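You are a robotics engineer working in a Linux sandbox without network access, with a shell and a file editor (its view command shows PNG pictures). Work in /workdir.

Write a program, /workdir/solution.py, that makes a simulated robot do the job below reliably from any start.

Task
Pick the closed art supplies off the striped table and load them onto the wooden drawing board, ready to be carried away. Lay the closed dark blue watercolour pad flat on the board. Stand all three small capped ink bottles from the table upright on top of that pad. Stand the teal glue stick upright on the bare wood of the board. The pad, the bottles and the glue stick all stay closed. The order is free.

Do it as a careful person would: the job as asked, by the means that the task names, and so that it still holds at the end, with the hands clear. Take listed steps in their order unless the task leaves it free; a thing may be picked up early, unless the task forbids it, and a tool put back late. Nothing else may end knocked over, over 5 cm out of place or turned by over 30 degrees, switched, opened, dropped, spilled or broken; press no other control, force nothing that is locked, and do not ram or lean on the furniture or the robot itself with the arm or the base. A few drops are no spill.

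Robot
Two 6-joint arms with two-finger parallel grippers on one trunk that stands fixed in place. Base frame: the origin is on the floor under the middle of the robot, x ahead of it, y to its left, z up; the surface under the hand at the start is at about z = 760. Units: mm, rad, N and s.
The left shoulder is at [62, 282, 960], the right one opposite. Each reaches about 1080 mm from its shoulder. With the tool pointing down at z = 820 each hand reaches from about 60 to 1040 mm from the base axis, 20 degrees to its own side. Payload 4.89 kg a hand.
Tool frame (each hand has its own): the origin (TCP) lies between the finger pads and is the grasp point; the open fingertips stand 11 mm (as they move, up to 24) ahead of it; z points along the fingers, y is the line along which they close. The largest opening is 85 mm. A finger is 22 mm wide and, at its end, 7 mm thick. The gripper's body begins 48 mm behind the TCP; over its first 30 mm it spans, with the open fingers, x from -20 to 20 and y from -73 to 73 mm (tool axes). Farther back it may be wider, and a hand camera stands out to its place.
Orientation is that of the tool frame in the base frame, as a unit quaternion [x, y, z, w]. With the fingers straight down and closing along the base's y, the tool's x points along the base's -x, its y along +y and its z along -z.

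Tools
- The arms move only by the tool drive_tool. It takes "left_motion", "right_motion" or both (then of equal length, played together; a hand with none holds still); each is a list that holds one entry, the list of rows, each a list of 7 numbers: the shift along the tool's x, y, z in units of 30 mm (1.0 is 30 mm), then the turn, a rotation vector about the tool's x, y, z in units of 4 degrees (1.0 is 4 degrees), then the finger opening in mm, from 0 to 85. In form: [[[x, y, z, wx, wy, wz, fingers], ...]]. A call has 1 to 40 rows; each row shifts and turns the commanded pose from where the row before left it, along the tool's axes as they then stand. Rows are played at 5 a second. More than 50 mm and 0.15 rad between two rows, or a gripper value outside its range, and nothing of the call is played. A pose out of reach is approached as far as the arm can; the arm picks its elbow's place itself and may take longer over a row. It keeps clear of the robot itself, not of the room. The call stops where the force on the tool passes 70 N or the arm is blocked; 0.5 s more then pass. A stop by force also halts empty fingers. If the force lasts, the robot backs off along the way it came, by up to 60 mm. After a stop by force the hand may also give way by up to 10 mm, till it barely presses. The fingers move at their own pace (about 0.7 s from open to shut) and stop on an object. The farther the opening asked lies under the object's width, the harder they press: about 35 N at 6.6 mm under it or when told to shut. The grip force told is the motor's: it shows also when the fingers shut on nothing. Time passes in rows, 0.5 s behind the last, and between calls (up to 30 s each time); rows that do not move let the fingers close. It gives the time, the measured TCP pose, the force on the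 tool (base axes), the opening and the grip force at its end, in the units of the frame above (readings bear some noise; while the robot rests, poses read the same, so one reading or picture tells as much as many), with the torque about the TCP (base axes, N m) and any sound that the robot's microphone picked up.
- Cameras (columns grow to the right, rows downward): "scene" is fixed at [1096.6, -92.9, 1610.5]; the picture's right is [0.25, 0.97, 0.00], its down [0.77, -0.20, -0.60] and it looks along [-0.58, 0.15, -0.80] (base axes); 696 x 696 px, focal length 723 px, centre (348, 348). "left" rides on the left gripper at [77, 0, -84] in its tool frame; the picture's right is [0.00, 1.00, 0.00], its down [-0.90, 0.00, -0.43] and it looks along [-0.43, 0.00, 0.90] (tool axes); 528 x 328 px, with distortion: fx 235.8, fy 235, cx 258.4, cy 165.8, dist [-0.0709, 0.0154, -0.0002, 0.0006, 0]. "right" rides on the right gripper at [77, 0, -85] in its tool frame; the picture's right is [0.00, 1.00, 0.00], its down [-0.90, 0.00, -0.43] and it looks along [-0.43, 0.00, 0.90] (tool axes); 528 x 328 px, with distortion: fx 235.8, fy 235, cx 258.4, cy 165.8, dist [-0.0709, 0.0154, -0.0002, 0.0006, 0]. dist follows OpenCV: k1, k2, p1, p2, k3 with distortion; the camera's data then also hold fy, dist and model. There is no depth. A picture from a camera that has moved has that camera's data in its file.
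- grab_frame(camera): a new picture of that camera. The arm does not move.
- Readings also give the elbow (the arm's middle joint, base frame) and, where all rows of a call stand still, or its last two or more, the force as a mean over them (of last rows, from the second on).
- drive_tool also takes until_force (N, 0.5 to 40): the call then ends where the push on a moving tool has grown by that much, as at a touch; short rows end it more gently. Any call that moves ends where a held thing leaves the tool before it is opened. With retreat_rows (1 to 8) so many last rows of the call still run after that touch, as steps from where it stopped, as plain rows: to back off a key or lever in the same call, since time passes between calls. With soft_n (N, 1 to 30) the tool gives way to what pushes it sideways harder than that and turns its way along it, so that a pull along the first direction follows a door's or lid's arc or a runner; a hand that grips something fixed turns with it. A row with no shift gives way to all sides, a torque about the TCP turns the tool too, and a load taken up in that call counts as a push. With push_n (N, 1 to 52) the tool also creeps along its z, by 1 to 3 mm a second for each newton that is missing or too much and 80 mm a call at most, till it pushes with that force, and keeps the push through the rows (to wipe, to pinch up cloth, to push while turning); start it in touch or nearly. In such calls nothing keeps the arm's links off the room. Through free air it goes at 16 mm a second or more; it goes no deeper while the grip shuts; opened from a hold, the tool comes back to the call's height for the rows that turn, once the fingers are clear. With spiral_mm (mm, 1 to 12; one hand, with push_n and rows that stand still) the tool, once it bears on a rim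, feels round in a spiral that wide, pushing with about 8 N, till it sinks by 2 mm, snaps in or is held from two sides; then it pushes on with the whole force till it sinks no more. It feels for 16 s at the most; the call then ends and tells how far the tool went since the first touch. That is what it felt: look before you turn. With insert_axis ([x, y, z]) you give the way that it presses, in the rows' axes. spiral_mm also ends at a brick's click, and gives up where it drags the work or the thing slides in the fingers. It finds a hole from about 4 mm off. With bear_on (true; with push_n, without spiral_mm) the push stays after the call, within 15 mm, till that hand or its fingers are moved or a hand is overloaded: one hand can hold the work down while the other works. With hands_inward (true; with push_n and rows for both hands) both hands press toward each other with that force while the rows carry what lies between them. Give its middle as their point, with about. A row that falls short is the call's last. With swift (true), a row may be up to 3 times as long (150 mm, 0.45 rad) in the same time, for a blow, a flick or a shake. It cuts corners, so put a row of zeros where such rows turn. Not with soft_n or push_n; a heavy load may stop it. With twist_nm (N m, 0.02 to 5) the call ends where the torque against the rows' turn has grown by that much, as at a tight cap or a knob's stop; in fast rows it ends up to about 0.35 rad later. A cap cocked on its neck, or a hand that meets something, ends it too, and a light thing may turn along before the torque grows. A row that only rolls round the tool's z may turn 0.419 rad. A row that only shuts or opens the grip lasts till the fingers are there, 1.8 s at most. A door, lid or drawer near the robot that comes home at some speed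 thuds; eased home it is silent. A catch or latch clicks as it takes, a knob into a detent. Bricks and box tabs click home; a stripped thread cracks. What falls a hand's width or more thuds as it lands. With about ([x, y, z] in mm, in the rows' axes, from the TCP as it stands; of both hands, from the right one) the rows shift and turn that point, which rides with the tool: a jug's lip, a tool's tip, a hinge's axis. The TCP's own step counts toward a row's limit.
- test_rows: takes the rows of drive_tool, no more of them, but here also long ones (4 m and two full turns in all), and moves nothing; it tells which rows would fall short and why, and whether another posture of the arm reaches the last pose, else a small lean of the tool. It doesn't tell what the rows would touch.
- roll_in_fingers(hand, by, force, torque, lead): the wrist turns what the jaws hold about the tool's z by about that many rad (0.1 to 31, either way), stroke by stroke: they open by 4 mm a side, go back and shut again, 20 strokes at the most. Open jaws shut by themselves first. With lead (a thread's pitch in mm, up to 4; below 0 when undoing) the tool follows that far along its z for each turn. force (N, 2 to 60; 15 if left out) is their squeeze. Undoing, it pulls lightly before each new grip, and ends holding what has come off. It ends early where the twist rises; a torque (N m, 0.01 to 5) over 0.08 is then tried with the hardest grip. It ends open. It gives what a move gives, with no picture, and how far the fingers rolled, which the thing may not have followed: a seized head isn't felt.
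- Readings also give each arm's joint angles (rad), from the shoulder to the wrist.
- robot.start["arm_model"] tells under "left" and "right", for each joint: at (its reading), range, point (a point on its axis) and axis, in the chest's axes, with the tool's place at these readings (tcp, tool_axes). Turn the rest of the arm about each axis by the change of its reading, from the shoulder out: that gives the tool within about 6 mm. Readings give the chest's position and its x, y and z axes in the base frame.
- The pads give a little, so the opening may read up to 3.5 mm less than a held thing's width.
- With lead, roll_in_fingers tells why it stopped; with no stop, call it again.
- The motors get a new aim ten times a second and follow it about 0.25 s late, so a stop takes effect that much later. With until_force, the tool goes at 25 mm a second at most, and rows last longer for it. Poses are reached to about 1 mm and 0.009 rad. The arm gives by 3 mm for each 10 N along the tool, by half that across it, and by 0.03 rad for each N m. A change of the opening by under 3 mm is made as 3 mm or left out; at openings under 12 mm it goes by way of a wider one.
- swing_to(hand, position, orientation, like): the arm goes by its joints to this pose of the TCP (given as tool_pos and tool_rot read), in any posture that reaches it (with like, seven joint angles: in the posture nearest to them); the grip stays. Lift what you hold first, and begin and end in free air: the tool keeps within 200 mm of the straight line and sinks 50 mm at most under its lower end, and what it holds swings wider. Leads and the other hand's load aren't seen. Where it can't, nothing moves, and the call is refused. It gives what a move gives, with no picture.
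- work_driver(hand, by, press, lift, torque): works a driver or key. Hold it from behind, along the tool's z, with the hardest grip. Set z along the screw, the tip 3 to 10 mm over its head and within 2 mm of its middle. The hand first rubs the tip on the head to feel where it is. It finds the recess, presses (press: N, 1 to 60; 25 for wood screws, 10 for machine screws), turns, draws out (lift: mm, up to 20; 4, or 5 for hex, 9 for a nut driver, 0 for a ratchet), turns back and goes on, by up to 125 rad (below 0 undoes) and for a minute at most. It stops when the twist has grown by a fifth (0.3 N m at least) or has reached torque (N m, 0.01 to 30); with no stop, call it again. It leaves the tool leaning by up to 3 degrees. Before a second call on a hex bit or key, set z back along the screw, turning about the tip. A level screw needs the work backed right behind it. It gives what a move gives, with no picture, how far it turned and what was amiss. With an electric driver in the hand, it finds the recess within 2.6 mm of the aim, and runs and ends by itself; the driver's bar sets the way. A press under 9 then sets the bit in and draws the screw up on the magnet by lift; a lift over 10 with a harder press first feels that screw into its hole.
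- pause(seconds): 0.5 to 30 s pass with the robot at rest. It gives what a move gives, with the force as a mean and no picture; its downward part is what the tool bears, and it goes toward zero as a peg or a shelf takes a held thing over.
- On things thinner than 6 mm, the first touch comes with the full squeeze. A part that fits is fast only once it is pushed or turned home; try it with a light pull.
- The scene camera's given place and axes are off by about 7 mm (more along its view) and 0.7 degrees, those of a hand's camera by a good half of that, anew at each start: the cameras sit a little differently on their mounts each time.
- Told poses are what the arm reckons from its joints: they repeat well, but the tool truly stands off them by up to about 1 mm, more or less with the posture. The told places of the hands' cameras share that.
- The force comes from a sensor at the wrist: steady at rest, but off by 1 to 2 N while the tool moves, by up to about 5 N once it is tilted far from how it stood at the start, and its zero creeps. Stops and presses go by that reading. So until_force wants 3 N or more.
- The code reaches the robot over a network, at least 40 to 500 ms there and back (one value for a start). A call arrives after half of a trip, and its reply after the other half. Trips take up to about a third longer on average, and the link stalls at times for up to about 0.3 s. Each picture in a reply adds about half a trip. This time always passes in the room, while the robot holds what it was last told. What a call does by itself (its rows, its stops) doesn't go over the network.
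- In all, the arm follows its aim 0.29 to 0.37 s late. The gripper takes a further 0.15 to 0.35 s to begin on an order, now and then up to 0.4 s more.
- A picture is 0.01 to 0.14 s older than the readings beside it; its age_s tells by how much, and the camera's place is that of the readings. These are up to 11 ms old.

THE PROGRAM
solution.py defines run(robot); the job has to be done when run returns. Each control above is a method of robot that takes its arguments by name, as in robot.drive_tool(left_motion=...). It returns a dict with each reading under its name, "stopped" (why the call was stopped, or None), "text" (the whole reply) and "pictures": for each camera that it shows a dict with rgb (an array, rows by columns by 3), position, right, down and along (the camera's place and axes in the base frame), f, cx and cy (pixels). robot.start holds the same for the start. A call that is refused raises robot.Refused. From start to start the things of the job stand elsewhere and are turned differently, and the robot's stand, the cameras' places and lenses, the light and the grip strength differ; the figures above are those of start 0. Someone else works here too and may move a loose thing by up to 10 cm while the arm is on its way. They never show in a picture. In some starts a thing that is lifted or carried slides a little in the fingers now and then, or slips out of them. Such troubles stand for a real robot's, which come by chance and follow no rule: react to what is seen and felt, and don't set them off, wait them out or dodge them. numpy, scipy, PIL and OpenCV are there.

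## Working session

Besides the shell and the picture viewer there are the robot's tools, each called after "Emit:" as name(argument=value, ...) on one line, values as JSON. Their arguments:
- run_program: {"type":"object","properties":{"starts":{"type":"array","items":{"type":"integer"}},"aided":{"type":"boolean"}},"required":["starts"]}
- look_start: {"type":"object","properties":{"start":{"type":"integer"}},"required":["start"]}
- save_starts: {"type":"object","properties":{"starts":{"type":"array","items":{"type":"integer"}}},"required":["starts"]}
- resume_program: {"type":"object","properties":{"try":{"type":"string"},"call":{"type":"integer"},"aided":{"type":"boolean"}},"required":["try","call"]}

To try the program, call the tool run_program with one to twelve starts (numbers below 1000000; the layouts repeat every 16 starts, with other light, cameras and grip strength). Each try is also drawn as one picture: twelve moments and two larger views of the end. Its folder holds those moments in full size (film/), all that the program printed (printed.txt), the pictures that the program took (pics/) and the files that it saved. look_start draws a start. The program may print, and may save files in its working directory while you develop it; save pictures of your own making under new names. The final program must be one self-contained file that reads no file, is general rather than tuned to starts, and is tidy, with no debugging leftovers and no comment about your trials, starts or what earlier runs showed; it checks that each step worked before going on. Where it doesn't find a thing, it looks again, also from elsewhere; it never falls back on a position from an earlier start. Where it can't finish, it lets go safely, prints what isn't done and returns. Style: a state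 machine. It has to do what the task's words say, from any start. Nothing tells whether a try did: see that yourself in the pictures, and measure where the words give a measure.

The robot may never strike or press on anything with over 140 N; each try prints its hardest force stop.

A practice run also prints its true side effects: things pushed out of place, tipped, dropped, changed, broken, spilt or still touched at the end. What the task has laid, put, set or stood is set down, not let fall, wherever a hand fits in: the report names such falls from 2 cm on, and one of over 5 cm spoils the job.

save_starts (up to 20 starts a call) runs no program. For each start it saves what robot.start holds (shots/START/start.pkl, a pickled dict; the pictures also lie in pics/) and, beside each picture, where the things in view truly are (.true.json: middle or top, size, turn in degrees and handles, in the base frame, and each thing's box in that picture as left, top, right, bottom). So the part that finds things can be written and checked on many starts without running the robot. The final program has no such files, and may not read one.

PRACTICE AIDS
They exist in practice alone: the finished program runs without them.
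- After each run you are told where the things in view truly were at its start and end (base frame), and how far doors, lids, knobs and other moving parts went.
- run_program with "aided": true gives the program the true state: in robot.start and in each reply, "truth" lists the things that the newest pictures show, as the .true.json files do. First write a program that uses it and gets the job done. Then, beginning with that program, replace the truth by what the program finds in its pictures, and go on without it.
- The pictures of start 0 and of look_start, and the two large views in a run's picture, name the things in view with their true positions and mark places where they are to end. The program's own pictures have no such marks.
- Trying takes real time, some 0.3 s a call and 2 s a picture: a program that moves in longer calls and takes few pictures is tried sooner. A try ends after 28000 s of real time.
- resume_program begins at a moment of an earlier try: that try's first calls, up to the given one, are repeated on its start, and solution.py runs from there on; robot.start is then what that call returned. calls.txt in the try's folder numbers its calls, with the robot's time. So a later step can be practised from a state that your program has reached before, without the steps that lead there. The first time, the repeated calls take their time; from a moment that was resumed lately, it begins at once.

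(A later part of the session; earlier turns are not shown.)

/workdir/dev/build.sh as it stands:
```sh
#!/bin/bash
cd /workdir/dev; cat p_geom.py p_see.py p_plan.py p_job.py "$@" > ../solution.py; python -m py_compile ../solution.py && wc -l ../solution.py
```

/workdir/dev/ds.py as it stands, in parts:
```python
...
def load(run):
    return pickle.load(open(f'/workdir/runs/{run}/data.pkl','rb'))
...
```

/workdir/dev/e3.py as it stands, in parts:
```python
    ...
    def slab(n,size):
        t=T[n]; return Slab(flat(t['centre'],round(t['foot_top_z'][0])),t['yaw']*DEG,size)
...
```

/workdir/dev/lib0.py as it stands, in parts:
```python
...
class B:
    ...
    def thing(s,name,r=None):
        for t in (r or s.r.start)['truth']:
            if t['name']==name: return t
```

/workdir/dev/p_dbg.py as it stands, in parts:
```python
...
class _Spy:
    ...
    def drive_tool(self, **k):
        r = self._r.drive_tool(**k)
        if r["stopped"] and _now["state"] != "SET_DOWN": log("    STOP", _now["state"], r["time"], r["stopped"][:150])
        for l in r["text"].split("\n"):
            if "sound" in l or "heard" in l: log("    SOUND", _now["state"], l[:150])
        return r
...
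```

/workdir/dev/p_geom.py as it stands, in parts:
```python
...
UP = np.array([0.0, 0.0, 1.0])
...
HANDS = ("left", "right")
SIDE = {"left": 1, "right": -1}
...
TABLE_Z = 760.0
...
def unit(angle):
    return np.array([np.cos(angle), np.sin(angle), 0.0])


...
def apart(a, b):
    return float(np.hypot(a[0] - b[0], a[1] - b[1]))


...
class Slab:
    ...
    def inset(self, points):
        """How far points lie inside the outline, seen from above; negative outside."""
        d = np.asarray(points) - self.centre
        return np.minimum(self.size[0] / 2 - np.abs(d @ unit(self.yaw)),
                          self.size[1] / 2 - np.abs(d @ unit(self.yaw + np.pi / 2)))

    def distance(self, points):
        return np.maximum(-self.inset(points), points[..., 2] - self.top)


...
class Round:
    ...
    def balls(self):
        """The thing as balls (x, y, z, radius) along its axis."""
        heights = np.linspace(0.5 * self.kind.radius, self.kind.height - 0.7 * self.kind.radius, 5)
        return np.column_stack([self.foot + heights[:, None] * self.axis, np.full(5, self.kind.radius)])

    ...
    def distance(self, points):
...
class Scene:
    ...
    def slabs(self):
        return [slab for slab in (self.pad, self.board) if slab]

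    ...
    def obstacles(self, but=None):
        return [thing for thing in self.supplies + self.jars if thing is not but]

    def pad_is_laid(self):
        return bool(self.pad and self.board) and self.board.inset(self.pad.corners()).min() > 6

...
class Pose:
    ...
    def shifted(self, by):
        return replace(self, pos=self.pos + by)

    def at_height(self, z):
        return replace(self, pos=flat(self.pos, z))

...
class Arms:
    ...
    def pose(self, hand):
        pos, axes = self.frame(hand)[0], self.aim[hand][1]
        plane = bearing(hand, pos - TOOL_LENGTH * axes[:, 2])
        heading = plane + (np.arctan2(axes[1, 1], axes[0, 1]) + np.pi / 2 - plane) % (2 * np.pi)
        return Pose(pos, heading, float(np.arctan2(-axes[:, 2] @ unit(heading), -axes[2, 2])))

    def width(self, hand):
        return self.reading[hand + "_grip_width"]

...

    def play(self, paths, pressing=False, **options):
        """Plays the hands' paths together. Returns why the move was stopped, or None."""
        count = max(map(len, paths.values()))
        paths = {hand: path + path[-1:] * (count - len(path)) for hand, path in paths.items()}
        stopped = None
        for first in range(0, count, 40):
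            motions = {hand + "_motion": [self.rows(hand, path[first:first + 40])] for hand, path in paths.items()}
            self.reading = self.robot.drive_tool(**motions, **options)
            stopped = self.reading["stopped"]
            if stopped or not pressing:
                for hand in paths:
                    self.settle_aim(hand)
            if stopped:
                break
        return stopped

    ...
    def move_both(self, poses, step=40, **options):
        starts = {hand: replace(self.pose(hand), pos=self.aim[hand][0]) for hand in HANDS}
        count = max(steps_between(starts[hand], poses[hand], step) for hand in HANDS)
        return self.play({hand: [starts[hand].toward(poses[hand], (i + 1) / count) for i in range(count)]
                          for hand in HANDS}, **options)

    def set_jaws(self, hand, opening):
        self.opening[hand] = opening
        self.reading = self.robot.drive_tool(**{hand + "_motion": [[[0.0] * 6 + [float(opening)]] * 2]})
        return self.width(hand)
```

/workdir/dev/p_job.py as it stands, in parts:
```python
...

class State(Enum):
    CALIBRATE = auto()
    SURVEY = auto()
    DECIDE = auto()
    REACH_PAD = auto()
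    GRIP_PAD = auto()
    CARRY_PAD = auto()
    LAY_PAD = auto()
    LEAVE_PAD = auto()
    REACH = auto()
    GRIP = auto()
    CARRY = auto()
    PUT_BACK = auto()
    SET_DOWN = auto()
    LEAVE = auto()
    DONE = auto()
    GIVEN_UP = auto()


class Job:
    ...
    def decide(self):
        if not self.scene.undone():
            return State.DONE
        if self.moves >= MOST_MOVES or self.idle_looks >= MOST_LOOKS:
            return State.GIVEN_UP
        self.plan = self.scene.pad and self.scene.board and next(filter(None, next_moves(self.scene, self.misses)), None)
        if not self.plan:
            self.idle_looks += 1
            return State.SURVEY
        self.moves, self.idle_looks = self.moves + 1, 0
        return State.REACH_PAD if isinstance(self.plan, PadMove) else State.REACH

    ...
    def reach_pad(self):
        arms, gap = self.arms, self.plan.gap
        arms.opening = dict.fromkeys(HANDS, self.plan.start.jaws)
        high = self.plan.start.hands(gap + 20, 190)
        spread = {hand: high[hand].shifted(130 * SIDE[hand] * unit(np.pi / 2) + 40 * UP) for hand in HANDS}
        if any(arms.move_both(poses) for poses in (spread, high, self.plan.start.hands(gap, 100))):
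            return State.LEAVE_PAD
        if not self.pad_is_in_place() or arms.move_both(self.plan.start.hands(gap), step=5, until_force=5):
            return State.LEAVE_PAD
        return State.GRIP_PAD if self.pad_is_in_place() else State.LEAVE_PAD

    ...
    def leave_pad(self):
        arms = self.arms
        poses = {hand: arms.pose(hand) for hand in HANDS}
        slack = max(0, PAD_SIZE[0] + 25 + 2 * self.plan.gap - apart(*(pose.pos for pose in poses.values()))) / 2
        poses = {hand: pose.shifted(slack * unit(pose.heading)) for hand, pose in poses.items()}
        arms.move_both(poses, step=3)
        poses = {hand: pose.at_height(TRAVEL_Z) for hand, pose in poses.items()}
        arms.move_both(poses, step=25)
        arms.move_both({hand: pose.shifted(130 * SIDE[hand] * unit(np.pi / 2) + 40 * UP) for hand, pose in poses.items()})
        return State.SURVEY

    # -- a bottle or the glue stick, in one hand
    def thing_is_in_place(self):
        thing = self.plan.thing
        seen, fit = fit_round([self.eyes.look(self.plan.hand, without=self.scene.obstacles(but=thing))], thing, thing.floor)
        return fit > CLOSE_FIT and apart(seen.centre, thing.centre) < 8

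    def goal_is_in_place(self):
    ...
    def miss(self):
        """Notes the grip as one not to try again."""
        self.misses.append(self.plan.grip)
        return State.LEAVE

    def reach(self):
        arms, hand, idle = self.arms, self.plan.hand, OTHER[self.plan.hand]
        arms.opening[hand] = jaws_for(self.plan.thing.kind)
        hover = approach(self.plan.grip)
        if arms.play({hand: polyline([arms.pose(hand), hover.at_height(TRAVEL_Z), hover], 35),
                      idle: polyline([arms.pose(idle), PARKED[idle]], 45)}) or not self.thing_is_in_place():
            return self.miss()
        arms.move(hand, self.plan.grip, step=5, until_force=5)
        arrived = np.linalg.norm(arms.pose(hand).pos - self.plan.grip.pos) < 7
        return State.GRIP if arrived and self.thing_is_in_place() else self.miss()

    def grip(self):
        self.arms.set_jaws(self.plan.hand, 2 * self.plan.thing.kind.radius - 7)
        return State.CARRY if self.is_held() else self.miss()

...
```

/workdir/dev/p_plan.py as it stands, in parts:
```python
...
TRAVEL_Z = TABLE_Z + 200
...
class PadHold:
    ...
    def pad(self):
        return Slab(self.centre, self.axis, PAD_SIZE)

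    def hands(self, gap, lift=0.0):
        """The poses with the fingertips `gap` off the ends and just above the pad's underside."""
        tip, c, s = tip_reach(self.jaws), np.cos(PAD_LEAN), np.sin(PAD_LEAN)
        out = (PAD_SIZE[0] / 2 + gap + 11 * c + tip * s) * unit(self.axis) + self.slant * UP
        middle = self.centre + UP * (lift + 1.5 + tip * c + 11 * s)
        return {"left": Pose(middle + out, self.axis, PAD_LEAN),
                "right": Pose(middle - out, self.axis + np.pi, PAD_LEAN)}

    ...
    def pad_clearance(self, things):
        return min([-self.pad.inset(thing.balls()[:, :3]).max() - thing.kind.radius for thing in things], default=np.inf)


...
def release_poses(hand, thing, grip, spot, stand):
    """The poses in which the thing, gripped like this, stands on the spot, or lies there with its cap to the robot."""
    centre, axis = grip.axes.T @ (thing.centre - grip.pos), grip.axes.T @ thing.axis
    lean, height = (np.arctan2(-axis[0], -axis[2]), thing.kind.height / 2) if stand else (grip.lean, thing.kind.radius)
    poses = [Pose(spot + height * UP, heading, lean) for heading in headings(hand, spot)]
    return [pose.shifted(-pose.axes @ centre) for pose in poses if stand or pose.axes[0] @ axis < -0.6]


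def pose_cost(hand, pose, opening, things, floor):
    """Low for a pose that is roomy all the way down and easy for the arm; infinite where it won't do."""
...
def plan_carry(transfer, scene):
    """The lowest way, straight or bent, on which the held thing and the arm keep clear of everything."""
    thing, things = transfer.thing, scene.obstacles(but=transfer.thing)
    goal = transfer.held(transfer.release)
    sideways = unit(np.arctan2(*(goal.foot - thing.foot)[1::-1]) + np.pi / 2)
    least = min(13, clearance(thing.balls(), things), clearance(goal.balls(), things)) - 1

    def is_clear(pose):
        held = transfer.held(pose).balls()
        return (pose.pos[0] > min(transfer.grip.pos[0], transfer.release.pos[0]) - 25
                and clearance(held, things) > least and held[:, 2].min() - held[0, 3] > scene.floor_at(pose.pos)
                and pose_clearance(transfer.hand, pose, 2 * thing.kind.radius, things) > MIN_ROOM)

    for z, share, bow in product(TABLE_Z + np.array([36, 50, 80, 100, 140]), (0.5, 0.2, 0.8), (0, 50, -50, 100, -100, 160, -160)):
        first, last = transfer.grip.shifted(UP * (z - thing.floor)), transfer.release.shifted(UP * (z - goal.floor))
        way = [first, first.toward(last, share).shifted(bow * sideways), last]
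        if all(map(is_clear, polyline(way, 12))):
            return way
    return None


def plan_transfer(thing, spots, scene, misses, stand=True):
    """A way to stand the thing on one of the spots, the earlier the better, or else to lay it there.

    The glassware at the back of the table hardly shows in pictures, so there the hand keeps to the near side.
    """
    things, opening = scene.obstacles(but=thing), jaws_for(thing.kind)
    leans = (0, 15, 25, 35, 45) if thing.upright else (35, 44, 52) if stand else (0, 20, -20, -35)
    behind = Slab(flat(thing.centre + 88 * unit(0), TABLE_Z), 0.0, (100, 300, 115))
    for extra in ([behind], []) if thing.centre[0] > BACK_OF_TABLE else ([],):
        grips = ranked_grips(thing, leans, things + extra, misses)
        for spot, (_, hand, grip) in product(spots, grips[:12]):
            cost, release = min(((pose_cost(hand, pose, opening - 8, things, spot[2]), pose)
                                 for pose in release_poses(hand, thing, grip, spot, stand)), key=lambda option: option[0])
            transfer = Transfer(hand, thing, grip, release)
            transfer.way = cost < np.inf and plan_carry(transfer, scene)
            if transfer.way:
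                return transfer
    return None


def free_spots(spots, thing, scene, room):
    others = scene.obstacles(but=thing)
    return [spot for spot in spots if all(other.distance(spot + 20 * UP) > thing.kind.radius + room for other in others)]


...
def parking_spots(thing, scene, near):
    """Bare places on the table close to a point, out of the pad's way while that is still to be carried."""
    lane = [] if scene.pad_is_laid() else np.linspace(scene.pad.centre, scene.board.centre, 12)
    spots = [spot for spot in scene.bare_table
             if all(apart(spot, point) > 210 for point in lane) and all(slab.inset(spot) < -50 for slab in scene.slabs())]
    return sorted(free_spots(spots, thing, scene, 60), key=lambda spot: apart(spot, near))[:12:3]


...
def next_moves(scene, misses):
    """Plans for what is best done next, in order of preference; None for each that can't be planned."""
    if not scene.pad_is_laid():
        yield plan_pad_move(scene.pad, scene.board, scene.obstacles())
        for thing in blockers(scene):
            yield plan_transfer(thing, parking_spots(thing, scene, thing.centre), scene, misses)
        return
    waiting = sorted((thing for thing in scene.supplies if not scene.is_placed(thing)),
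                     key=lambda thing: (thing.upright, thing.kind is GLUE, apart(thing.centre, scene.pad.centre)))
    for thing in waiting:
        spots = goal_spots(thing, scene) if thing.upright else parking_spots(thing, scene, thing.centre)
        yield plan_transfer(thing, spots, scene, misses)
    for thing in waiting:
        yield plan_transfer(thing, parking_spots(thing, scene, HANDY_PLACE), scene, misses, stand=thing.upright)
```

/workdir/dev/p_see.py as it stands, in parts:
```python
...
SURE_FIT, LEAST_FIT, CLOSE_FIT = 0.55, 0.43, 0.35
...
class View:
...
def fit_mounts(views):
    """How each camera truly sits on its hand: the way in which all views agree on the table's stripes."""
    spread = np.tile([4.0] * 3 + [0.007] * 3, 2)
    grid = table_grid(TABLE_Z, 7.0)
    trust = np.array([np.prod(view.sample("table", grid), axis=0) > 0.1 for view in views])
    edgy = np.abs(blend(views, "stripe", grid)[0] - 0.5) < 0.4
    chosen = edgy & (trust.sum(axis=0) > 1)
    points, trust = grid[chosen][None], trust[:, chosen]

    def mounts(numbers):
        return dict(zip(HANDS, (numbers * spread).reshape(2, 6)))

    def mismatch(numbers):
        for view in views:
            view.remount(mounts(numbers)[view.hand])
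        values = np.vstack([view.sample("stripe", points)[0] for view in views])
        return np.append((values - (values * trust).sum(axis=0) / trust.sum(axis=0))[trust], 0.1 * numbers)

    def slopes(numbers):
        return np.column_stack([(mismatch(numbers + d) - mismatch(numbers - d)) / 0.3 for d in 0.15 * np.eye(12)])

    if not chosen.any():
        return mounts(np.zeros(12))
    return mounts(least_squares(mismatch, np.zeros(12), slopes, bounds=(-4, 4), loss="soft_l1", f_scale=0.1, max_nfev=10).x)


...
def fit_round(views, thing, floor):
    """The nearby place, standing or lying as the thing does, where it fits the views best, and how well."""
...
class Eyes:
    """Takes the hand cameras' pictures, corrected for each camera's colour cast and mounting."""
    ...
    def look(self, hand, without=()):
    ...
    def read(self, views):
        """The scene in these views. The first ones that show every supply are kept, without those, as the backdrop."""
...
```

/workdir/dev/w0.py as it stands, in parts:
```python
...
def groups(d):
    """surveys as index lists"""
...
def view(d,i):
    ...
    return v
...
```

```bash
cd /workdir/dev; python - <<'E'
import re
def sub(f,a,b):
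    s=open(f).read(); assert s.count(a)==1,(f,a,s.count(a)); open(f,'w').write(s.replace(a,b))
sub('p_job.py','''        seen, fit = fit_round([self.eyes.look(self.plan.hand, without=self.scene.obstacles(but=thing))], thing, thing.floor)
        return fit > CLOSE_FIT and apart(seen.centre, thing.centre) < 8
''','''        view = self.eyes.look(self.plan.hand, without=self.scene.obstacles(but=thing))
        seen, fit = fit_round([view], thing, thing.floor)
        return fit > CLOSE_FIT and apart(seen.centre, thing.centre) < (8 if thing.upright else 12)
''')
sub('p_job.py','''        arrived = np.linalg.norm(arms.pose(hand).pos - self.plan.grip.pos) < 7
        return State.GRIP if arrived and self.thing_is_in_place() else self.miss()
''','''        if np.linalg.norm(arms.pose(hand).pos - self.plan.grip.pos) > 7:
            return self.miss()
        return self.miss() if self.plan.thing.upright and not self.thing_is_in_place() else State.GRIP
''')
sub('p_job.py','''        arms.move_both(poses, step=3)
        poses = {hand: pose.at_height(TRAVEL_Z) for hand, pose in poses.items()}
        arms.move_both(poses, step=25)
        arms.move_both({hand: pose.shifted(130 * SIDE[hand] * unit(np.pi / 2) + 40 * UP) for hand, pose in poses.items()})
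        return State.SURVEY
''','''        high = {hand: pose.at_height(TRAVEL_Z) for hand, pose in poses.items()}
        for goal, step in ((poses, 3), (high, 25), (spread(high), 40)):
            if arms.move_both(goal, step=step):
                arms.move_both(goal, step=step)
        return State.SURVEY
''')
sub('p_job.py','''        spread = {hand: high[hand].shifted(130 * SIDE[hand] * unit(np.pi / 2) + 40 * UP) for hand in HANDS}
        if any(arms.move_both(poses) for poses in (spread, high, self.plan.start.hands(gap, 100))):
''','''        if any(arms.move_both(poses) for poses in (spread(high), high, self.plan.start.hands(gap, 100))):
''')
sub('p_job.py','''class State(Enum):
''','''def spread(poses):
    """Both hands' poses higher up and farther apart, where the hands can turn without meeting."""
    return {hand: pose.shifted(np.array([0.0, 130.0 * SIDE[hand], 40.0])) for hand, pose in poses.items()}


class State(Enum):
''')
sub('p_job.py','''        self.plan = self.scene.pad and self.scene.board and next(filter(None, next_moves(self.scene, self.misses)), None)
''','''        self.plan = next(filter(None, next_moves(self.scene, self.misses)), None)
''')
sub('p_plan.py','''    if not scene.pad_is_laid():
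        yield plan_pad_move''','''    if not (scene.pad and scene.board):
        return
    if not scene.pad_is_laid():
        yield plan_pad_move''')
sub('p_geom.py','''            self.reading = self.robot.drive_tool(**motions, **options)
            stopped = self.reading["stopped"]
''','''            stopped = self.drive(**motions, **options)
''')
sub('p_geom.py','''    def play(self, paths, pressing=False, **options):
''','''    def drive(self, **arguments):
        try:
            self.reading = self.robot.drive_tool(**arguments)
        except self.robot.Refused as refusal:
            return f"refused: {refusal}"
        return self.reading["stopped"]

    def play(self, paths, pressing=False, **options):
''')
sub('p_geom.py','''        self.reading = self.robot.drive_tool(**{hand + "_motion": [[[0.0] * 6 + [float(opening)]] * 2]})
        return self.width(hand)
''','''        self.drive(**{hand + "_motion": [[[0.0] * 6 + [float(opening)]] * 2]})
''')
sub('p_plan.py','''    """Bare places on the table close to a point, out of the pad's way while that is still to be carried."""
    lane = [] if scene.pad_is_laid() else np.linspace(scene.pad.centre, scene.board.centre, 12)
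    spots = [spot for spot in scene.bare_table
             if all(apart(spot, point) > 210 for point in lane) and all(slab.inset(spot) < -50 for slab in scene.slabs())]
''','''    """Bare places close to a point, off the table's near edge and out of the way that the pad still has to go."""
    lane = [] if scene.pad_is_laid() else np.linspace(scene.pad.centre, scene.board.centre, 12)
    near_edge = min((spot[0] for spot in scene.bare_table), default=0.0)
    spots = [spot for spot in scene.bare_table
             if spot[0] > near_edge + 50 and all(apart(spot, point) > 210 for point in lane)
             and all(slab.inset(spot) < -50 for slab in scene.slabs())]
''')
E
./build.sh p_dbg.py; awk 'length>120{print FILENAME": "FNR": "length}' p_geom.py p_see.py p_plan.py p_job.py
cat > /tmp/edge.py <<'E'
exec(open('w0.py').read())
for run in ('018_start337','018_start340','018_start345','018_start350'):
    d=load(run); E=Eyes(None,None); g=groups(d)
    for k in (0,2):
        sc=E.read([view(d,i) for i in g[k]]); b=np.array(sc.bare_table); print(run,k,len(b),b.min(0),b.max(0),np.percentile(b[:,0],[1,5]), sc.pad.centre, sc.board.centre)
E
python /tmp/edge.py
```

```text
1284 ../solution.py
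p_see.py: 196: 124
p_plan.py: 44: 121
p_plan.py: 206: 130
p_plan.py: 226: 122
p_plan.py: 236: 121Traceback (most recent call last):
  File "/tmp/edge.py", line 1, in <module>
    exec(open('w0.py').read())
    ~~~~^^^^^^^^^^^^^^^^^^^^^^
  File "<string>", line 2, in <module>
ModuleNotFoundError: No module named 'ds'
```

```bash
cd /workdir/dev; PYTHONPATH=. python /tmp/edge.py; cat ds.py; python - <<'E'
import json
for s in range(16):
    T={}
    for c in ['scene','right','left']:
        for t in json.load(open(f'/workdir/shots/{s}/pics/000_{c}.true.json'))['things']: T[t['name']]=t
    print(s,{k[:12]:[round(x) for x in v.get('centre',v.get('top',[0]))][:2] for k,v in T.items()})
E
```

```text
import pickle,glob,cv2,numpy as np
def load(run):
    return pickle.load(open(f'/workdir/runs/{run}/data.pkl','rb'))
RUNS=['007_start0']+[f'010_start{s}' for s in (3,5,10,13,22,24)]
def sheet(items,out,cols=3,scale=1):
    ims=[]
    for im,label in items:
        im=np.ascontiguousarray(im[...,::-1]) if im.ndim==3 else cv2.cvtColor(im,cv2.COLOR_GRAY2BGR)
        if scale!=1: im=cv2.resize(im,None,fx=scale,fy=scale,interpolation=cv2.INTER_CUBIC)
        cv2.putText(im,label,(4,14),0,.45,(0,255,255),1); ims.append(cv2.copyMakeBorder(im,0,2,0,2,0))
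    while len(ims)%cols: ims.append(np.zeros_like(ims[0]))
    cv2.imwrite(out,np.vstack([np.hstack(ims[k:k+cols]) for k in range(0,len(ims),cols)]))
SURV=[f'011_start{s}' for s in (96,97,98,100,102,103,104,105,107,108,110,111)]
CAL=[f'012_start{s}' for s in (112,115,117,119,120,122,125,126)]
0 {'small waterc': [515, -102], 'drawing boar': [655, 258], 'red ink bott': [570, -260], 'green ink bo': [680, -300], 'blue ink bot': [700, 0], 'glue stick': [849, 287], 'lid': [700, 0], 'mixing flap': [840, -215], 'paper towel': [820, -145], 'mixing dish': [795, -410], 'bright gold ': [911, -205], 'silver pan': [910, -221], 'pale gold pa': [911, -189]}
1 {'small waterc': [466, -69], 'drawing boar': [541, 288], 'red ink bott': [520, -260], 'green ink bo': [630, -300], 'blue ink bot': [650, 0], 'glue stick': [782, 174], 'lid': [520, -260], 'flower paint': [843, 30], 'mixing dish': [745, -410], 'mixing flap': [790, -215], 'paper towel': [770, -145], 'kneaded eras': [964, 208], 'pearl green ': [860, -253]}
2 {'small waterc': [548, -52], 'drawing boar': [581, 289], 'red ink bott': [570, -210], 'green ink bo': [680, -250], 'blue ink bot': [700, 50], 'glue stick': [852, 463], 'lid': [700, 50], 'mixing flap': [840, -165], 'mixing dish': [795, -360], 'paper towel': [820, -95], 'pearl green ': [910, -203], 'pearl blue p': [910, -187], 'silver pan': [910, -171]}
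3 {'small waterc': [583, -79], 'drawing boar': [651, 273], 'red ink bott': [620, -260], 'green ink bo': [730, -300], 'blue ink bot': [750, 0], 'glue stick': [1040, 153], 'lid': [750, 0], 'mixing dish': [845, -410], 'mixing flap': [890, -215], 'blank sheet': [875, 590], 'paper towel': [870, -145], 'pearl green ': [960, -253], 'pearl blue p': [960, -237]}
4 {'small waterc': [536, -45], 'drawing boar': [734, 279], 'red ink bott': [570, -260], 'green ink bo': [680, -300], 'blue ink bot': [700, 0], 'glue stick': [955, 204], 'lid': [700, 0], 'flower paint': [893, 30], 'mixing flap': [840, -215], 'paper towel': [820, -145], 'kneaded eras': [1014, 208], 'mixing dish': [795, -410]}
5 {'small waterc': [557, -173], 'drawing boar': [625, 144], 'red ink bott': [570, -310], 'green ink bo': [680, -350], 'blue ink bot': [700, -50], 'glue stick': [1031, 75], 'lid': [680, -350], 'flower paint': [893, -20]}
6 {'small waterc': [498, -97], 'drawing boar': [597, 287], 'red ink bott': [520, -210], 'green ink bo': [630, -250], 'blue ink bot': [650, 50], 'glue stick': [868, 232], 'lid': [630, -250], 'mixing flap': [790, -165], 'paper towel': [770, -95], 'flower paint': [843, 80]}
7 {'small waterc': [507, -18], 'drawing boar': [550, 266], 'red ink bott': [520, -260], 'green ink bo': [630, -300], 'blue ink bot': [650, 0], 'glue stick': [1012, 150], 'lid': [520, -260], 'mixing flap': [790, -215], 'mixing dish': [745, -410], 'paper towel': [770, -145], 'pearl green ': [860, -253], 'pearl blue p': [860, -237], 'silver pan': [860, -221], 'bright gold ': [861, -205], 'mint pan': [882, -301]}
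8 {'small waterc': [533, -126], 'drawing boar': [622, 275], 'red ink bott': [570, -260], 'green ink bo': [680, -300], 'blue ink bot': [700, 0], 'glue stick': [767, -17], 'lid': [700, 0], 'mixing dish': [795, -410], 'mixing flap': [840, -215], 'paper towel': [820, -145], 'pearl green ': [910, -253], 'pearl blue p': [910, -237], 'silver pan': [910, -221]}
9 {'small waterc': [486, -63], 'drawing boar': [576, 184], 'red ink bott': [520, -260], 'green ink bo': [630, -300], 'blue ink bot': [650, 0], 'glue stick': [828, 245], 'lid': [520, -260], 'mixing dish': [745, -410], 'mixing flap': [790, -215], 'measuring ju': [745, -640], 'sponge': [890, -400], 'pearl green ': [860, -253], 'mint pan': [882, -301]}
10 {'small waterc': [561, -70], 'drawing boar': [581, 389], 'red ink bott': [570, -260], 'green ink bo': [680, -300], 'blue ink bot': [700, 0], 'glue stick': [1068, 211], 'lid': [700, 0], 'paper towel': [820, -145], 'mixing flap': [840, -215], 'mixing dish': [795, -410], 'bright gold ': [911, -205], 'pale gold pa': [911, -189], 'silver pan': [910, -221]}
11 {'small waterc': [492, -133], 'drawing boar': [539, 240], 'red ink bott': [520, -310], 'green ink bo': [630, -350], 'blue ink bot': [650, -50], 'glue stick': [769, 245], 'lid': [650, -50], 'mixing flap': [790, -265], 'paper towel': [770, -195], 'mixing dish': [745, -460], 'pearl green ': [860, -303], 'pearl blue p': [860, -287], 'silver pan': [860, -271]}
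12 {'small waterc': [590, -99], 'drawing boar': [608, 329], 'red ink bott': [570, -260], 'green ink bo': [680, -300], 'blue ink bot': [700, 0], 'glue stick': [900, 133], 'lid': [700, 0], 'mixing dish': [795, -410], 'mixing flap': [840, -215]}
13 {'small waterc': [534, -67], 'drawing boar': [584, 442], 'red ink bott': [570, -210], 'green ink bo': [680, -250], 'blue ink bot': [700, 50], 'glue stick': [798, 195], 'lid': [700, 50], 'paper towel': [820, -95], 'mixing flap': [840, -165], 'brush drawer': [646, 440], 'pale gold pa': [911, -139], 'pearl pink p': [911, -123], 'bright gold ': [911, -155]}
14 {'small waterc': [539, -47], 'drawing boar': [632, 322], 'red ink bott': [570, -260], 'green ink bo': [680, -300], 'blue ink bot': [700, 0], 'glue stick': [976, 273], 'lid': [700, 0], 'mixing flap': [840, -215], 'paper towel': [820, -145], 'mixing dish': [795, -410]}
15 {'small waterc': [539, -42], 'drawing boar': [574, 332], 'red ink bott': [570, -210], 'green ink bo': [680, -250], 'blue ink bot': [700, 50], 'glue stick': [899, 263], 'lid': [700, 50], 'mixing flap': [840, -165], 'paper towel': [820, -95], 'mixing dish': [795, -360], 'silver pan': [910, -171], 'bright gold ': [911, -155], 'pearl blue p': [910, -187]}Traceback (most recent call last):
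  File "/tmp/edge.py", line 1, in <module>
    exec(open('w0.py').read())
    ~~~~^^^^^^^^^^^^^^^^^^^^^^
  File "<string>", line 1, in <module>
  File "<string>", line 10, in <module>
ModuleNotFoundError: No module named 'cv2'
```

View /workdir/start0/pics/000_scene.png

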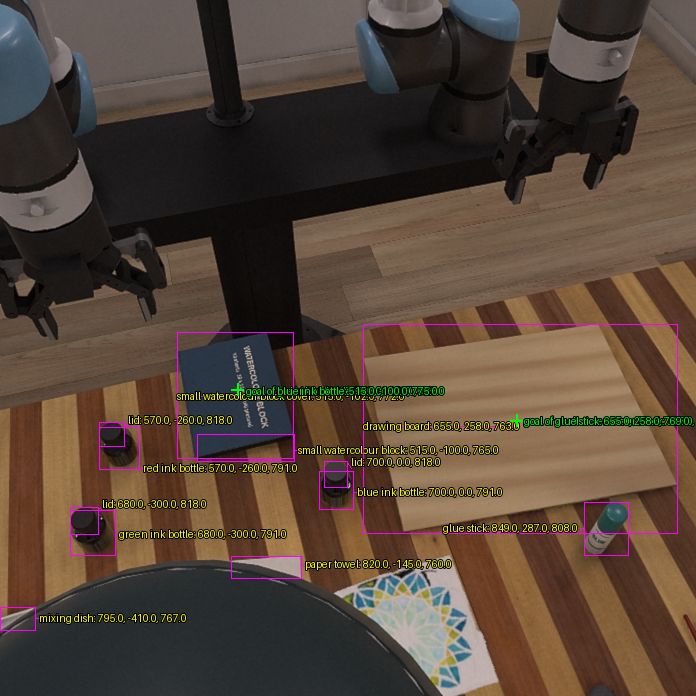

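```bash
cd /workdir/dev; cp /tmp/edge.py w4.py; python w4.py
```

```text
018_start337 0 512 [ 440. -700.  760.] [1240.  710.  760.] [440.  455.5] [467. -67. 760.] [541.  287.5 760. ]
018_start337 2 610 [ 440. -710.  760.] [1240.  710.  760.] [440. 450.] [576.5 222.5 766. ] [541. 288. 760.]
018_start340 0 438 [ 490. -700.  760.] [1240.  710.  760.] [490.  498.5] [535.5 -43.5 760. ] [733.5 280.  760. ]
018_start340 2 551 [ 480. -700.  760.] [1240.  710.  760.] [485. 490.] [648.  272.5 766. ] [734.  280.5 760. ]
018_start345 0 532 [ 440. -700.  760.] [1240.  710.  760.] [440. 450.] [486.5 -63.  760. ] [576. 184. 760.]
018_start345 2 587 [ 440. -700.  760.] [1240.  710.  760.] [440. 450.] [618. 201. 766.] [575.5 184.  760. ]
018_start350 0 464 [ 490. -700.  760.] [1240.  710.  760.] [490. 500.] [539. -46. 760.] [632.5 321.  760. ]
018_start350 2 575 [ 480. -700.  760.] [1240.  710.  760.] [490. 500.] [590.  312.5 766. ] [633.  321.5 760. ]
```

```bash
cd /workdir/dev; python - <<'E'
def sub(f,a,b):
    s=open(f).read(); assert s.count(a)==1,(f,a,s.count(a)); open(f,'w').write(s.replace(a,b))
sub('p_see.py','''    return mounts(least_squares(mismatch, np.zeros(12), slopes, bounds=(-4, 4), loss="soft_l1", f_scale=0.1, max_nfev=10).x)
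''','''    fit = least_squares(mismatch, np.zeros(12), slopes, bounds=(-4, 4), loss="soft_l1", f_scale=0.1, max_nfev=10)
    return mounts(fit.x)
''')
sub('p_plan.py','''        return min([-self.pad.inset(thing.balls()[:, :3]).max() - thing.kind.radius for thing in things], default=np.inf)
''','''        gaps = [-self.pad.inset(thing.balls()[:, :3]).max() - thing.kind.radius for thing in things]
        return min(gaps, default=np.inf)
''')
sub('p_plan.py','''    for z, share, bow in product(TABLE_Z + np.array([36, 50, 80, 100, 140]), (0.5, 0.2, 0.8), (0, 50, -50, 100, -100, 160, -160)):
''','''    heights, bows = TABLE_Z + np.array([36, 50, 80, 100, 140]), (0, 50, -50, 100, -100, 160, -160)
    for z, share, bow in product(heights, (0.5, 0.2, 0.8), bows):
''')
sub('p_plan.py','''            cost, release = min(((pose_cost(hand, pose, opening - 8, things, spot[2]), pose)
                                 for pose in release_poses(hand, thing, grip, spot, stand)), key=lambda option: option[0])
''','''            releases = [(pose_cost(hand, pose, opening - 8, things, spot[2]), pose)
                        for pose in release_poses(hand, thing, grip, spot, stand)]
            cost, release = min(releases, key=lambda option: option[0])
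''')
sub('p_plan.py','''    others = scene.obstacles(but=thing)
    return [spot for spot in spots if all(other.distance(spot + 20 * UP) > thing.kind.radius + room for other in others)]
''','''    others, least = scene.obstacles(but=thing), thing.kind.radius + room
    return [spot for spot in spots if all(other.distance(spot + 20 * UP) > least for other in others)]
''')
E
./build.sh p_dbg.py; awk 'length>120{print FILENAME": "FNR": "length}' p_geom.py p_see.py p_plan.py p_job.py; python t_plan.py; for m in pad move lie; do python t_plan2.py $m 3 | tail -3 & done; wait
```

```text
1288 ../solution.py
0 True pad ax0>85 j72 g14 f0 z24 0.0s | i l l0 z36 0.3s | i r l0 z36 0.3s | i r l0 z36 0.2s | g l l0 z36 0.2s
1 True pad ax100>86 j72 g14 f0 z24 0.0s | i l l0 z36 0.3s | i r l0 z36 0.3s | i r l0 z36 0.2s | g l l0 z36 0.2s
2 True pad ax104>90 j72 g14 f0 z24 0.0s | i l l0 z36 0.3s | i l l0 z36 0.3s | i r l0 z36 0.3s | g l l0 z36 0.2s
3 True pad ax8>57 j72 g14 f0 z45 0.0s | i l l0 z36 0.3s | i r l0 z36 0.3s | i r l0 z36 0.2s | g l l35 z36 0.1s
4 True pad ax66>95 j72 g14 f0 z24 0.0s | i l l0 z36 0.3s | i l l0 z36 0.3s | i r l0 z36 0.2s | g l l15 z36 0.1s
5 True pad ax162>87 j72 g14 f0 z24 0.0s | i r l0 z36 0.3s | i r l0 z36 0.3s | i r l0 z36 0.2s | g l l35 z36 0.1s
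6 True pad ax-4>80 j72 g14 f0 z24 0.0s | i l l0 z36 0.3s | i r l0 z36 0.3s | i r l0 z36 0.3s | g l l0 z36 0.2s
7 True i PARK l l0 z36 0.4s | pad ax-1>98 j72 g14 f0 z24 0.0s | i r l0 z36 0.3s | i r l0 z36 0.3s | i r l0 z36 0.3s | g l l35 z36 glass24 0.1s
8 True pad ax27>93 j72 g14 f0 z24 0.0s | i r l15 z36 0.2s | i l l0 z36 0.3s | i r l0 z36 0.3s | g l l0 z36 0.3s
9 True pad ax0>92 j55 g14 f0 z24 0.0s | i l l0 z36 0.3s | i r l0 z36 0.3s | i r l0 z36 0.3s | g l l0 z36 0.2s
10 True pad ax-9>93 j55 g14 f0 z45 0.2s | i l l0 z36 0.3s | i l l0 z36 0.3s | i r l15 z36 0.3s | g l l35 z36 glass24 0.1s
11 True pad ax116>79 j72 g14 f0 z24 0.0s | i r l0 z36 0.3s | i r l0 z36 0.3s | i r l0 z36 0.2s | g l l0 z36 0.2s
12 True pad ax89>89 j72 g14 f0 z24 0.0s | i l l0 z36 0.3s | i l l0 z36 0.3s | i r l0 z36 0.3s | g l l15 z36 0.2s
13 True pad ax155>85 j72 g14 f0 z24 0.1s | i l l0 z36 0.3s | i l l0 z36 0.3s | i r l15 z36 0.3s | g l l0 z36 0.2s
14 True pad ax139>99 j72 g14 f0 z24 0.0s | i l l0 z36 0.3s | i l l0 z36 0.3s | i r l0 z36 0.2s | g l l15 z36 0.1s
15 True pad ax-10>79 j72 g14 f0 z45 0.1s | i l l0 z36 0.3s | i r l0 z36 0.3s | i r l0 z36 0.3s | g l l0 z36 0.2s
1 True pad ax100>86 j72 g14 f0 z24 0.1s | i l l0 z36 0.4s | g l l0 z36 0.4s ('glue stick', array([740.,  90., 808.]), 0)
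2 True pad ax104>90 j72 g14 f0 z24 0.1s | i l l0 z36 0.5s | g l l0 z36 0.4s ('ink bottle', array([ 746., -232.,  792.]), 0)
move bad 0 of 3 parks 0
1 True i PARK r l35 z36 0.1s | i l l0 z36 0.5s | g l l0 z36 0.4s ('ink bottle', array([546., 123., 787.]), -142)
2 True i PARK l l-44 z36 0.1s | i l l0 z36 0.4s | g l l0 z36 0.2s ('ink bottle', array([635., 186., 787.]), 13)
lie bad 0 of 3 parks 3
1 True pad ax103>86 j72 g14 f0 z24 0.0s | i l l0 z36 0.4s | g l l0 z36 0.5s 
2 True i PARK r l0 z36 0.6s | pad ax101>90 j72 g14 f0 z24 0.1s | g l l0 z36 0.2s 
pad bad 0 of 3 parks 1
```

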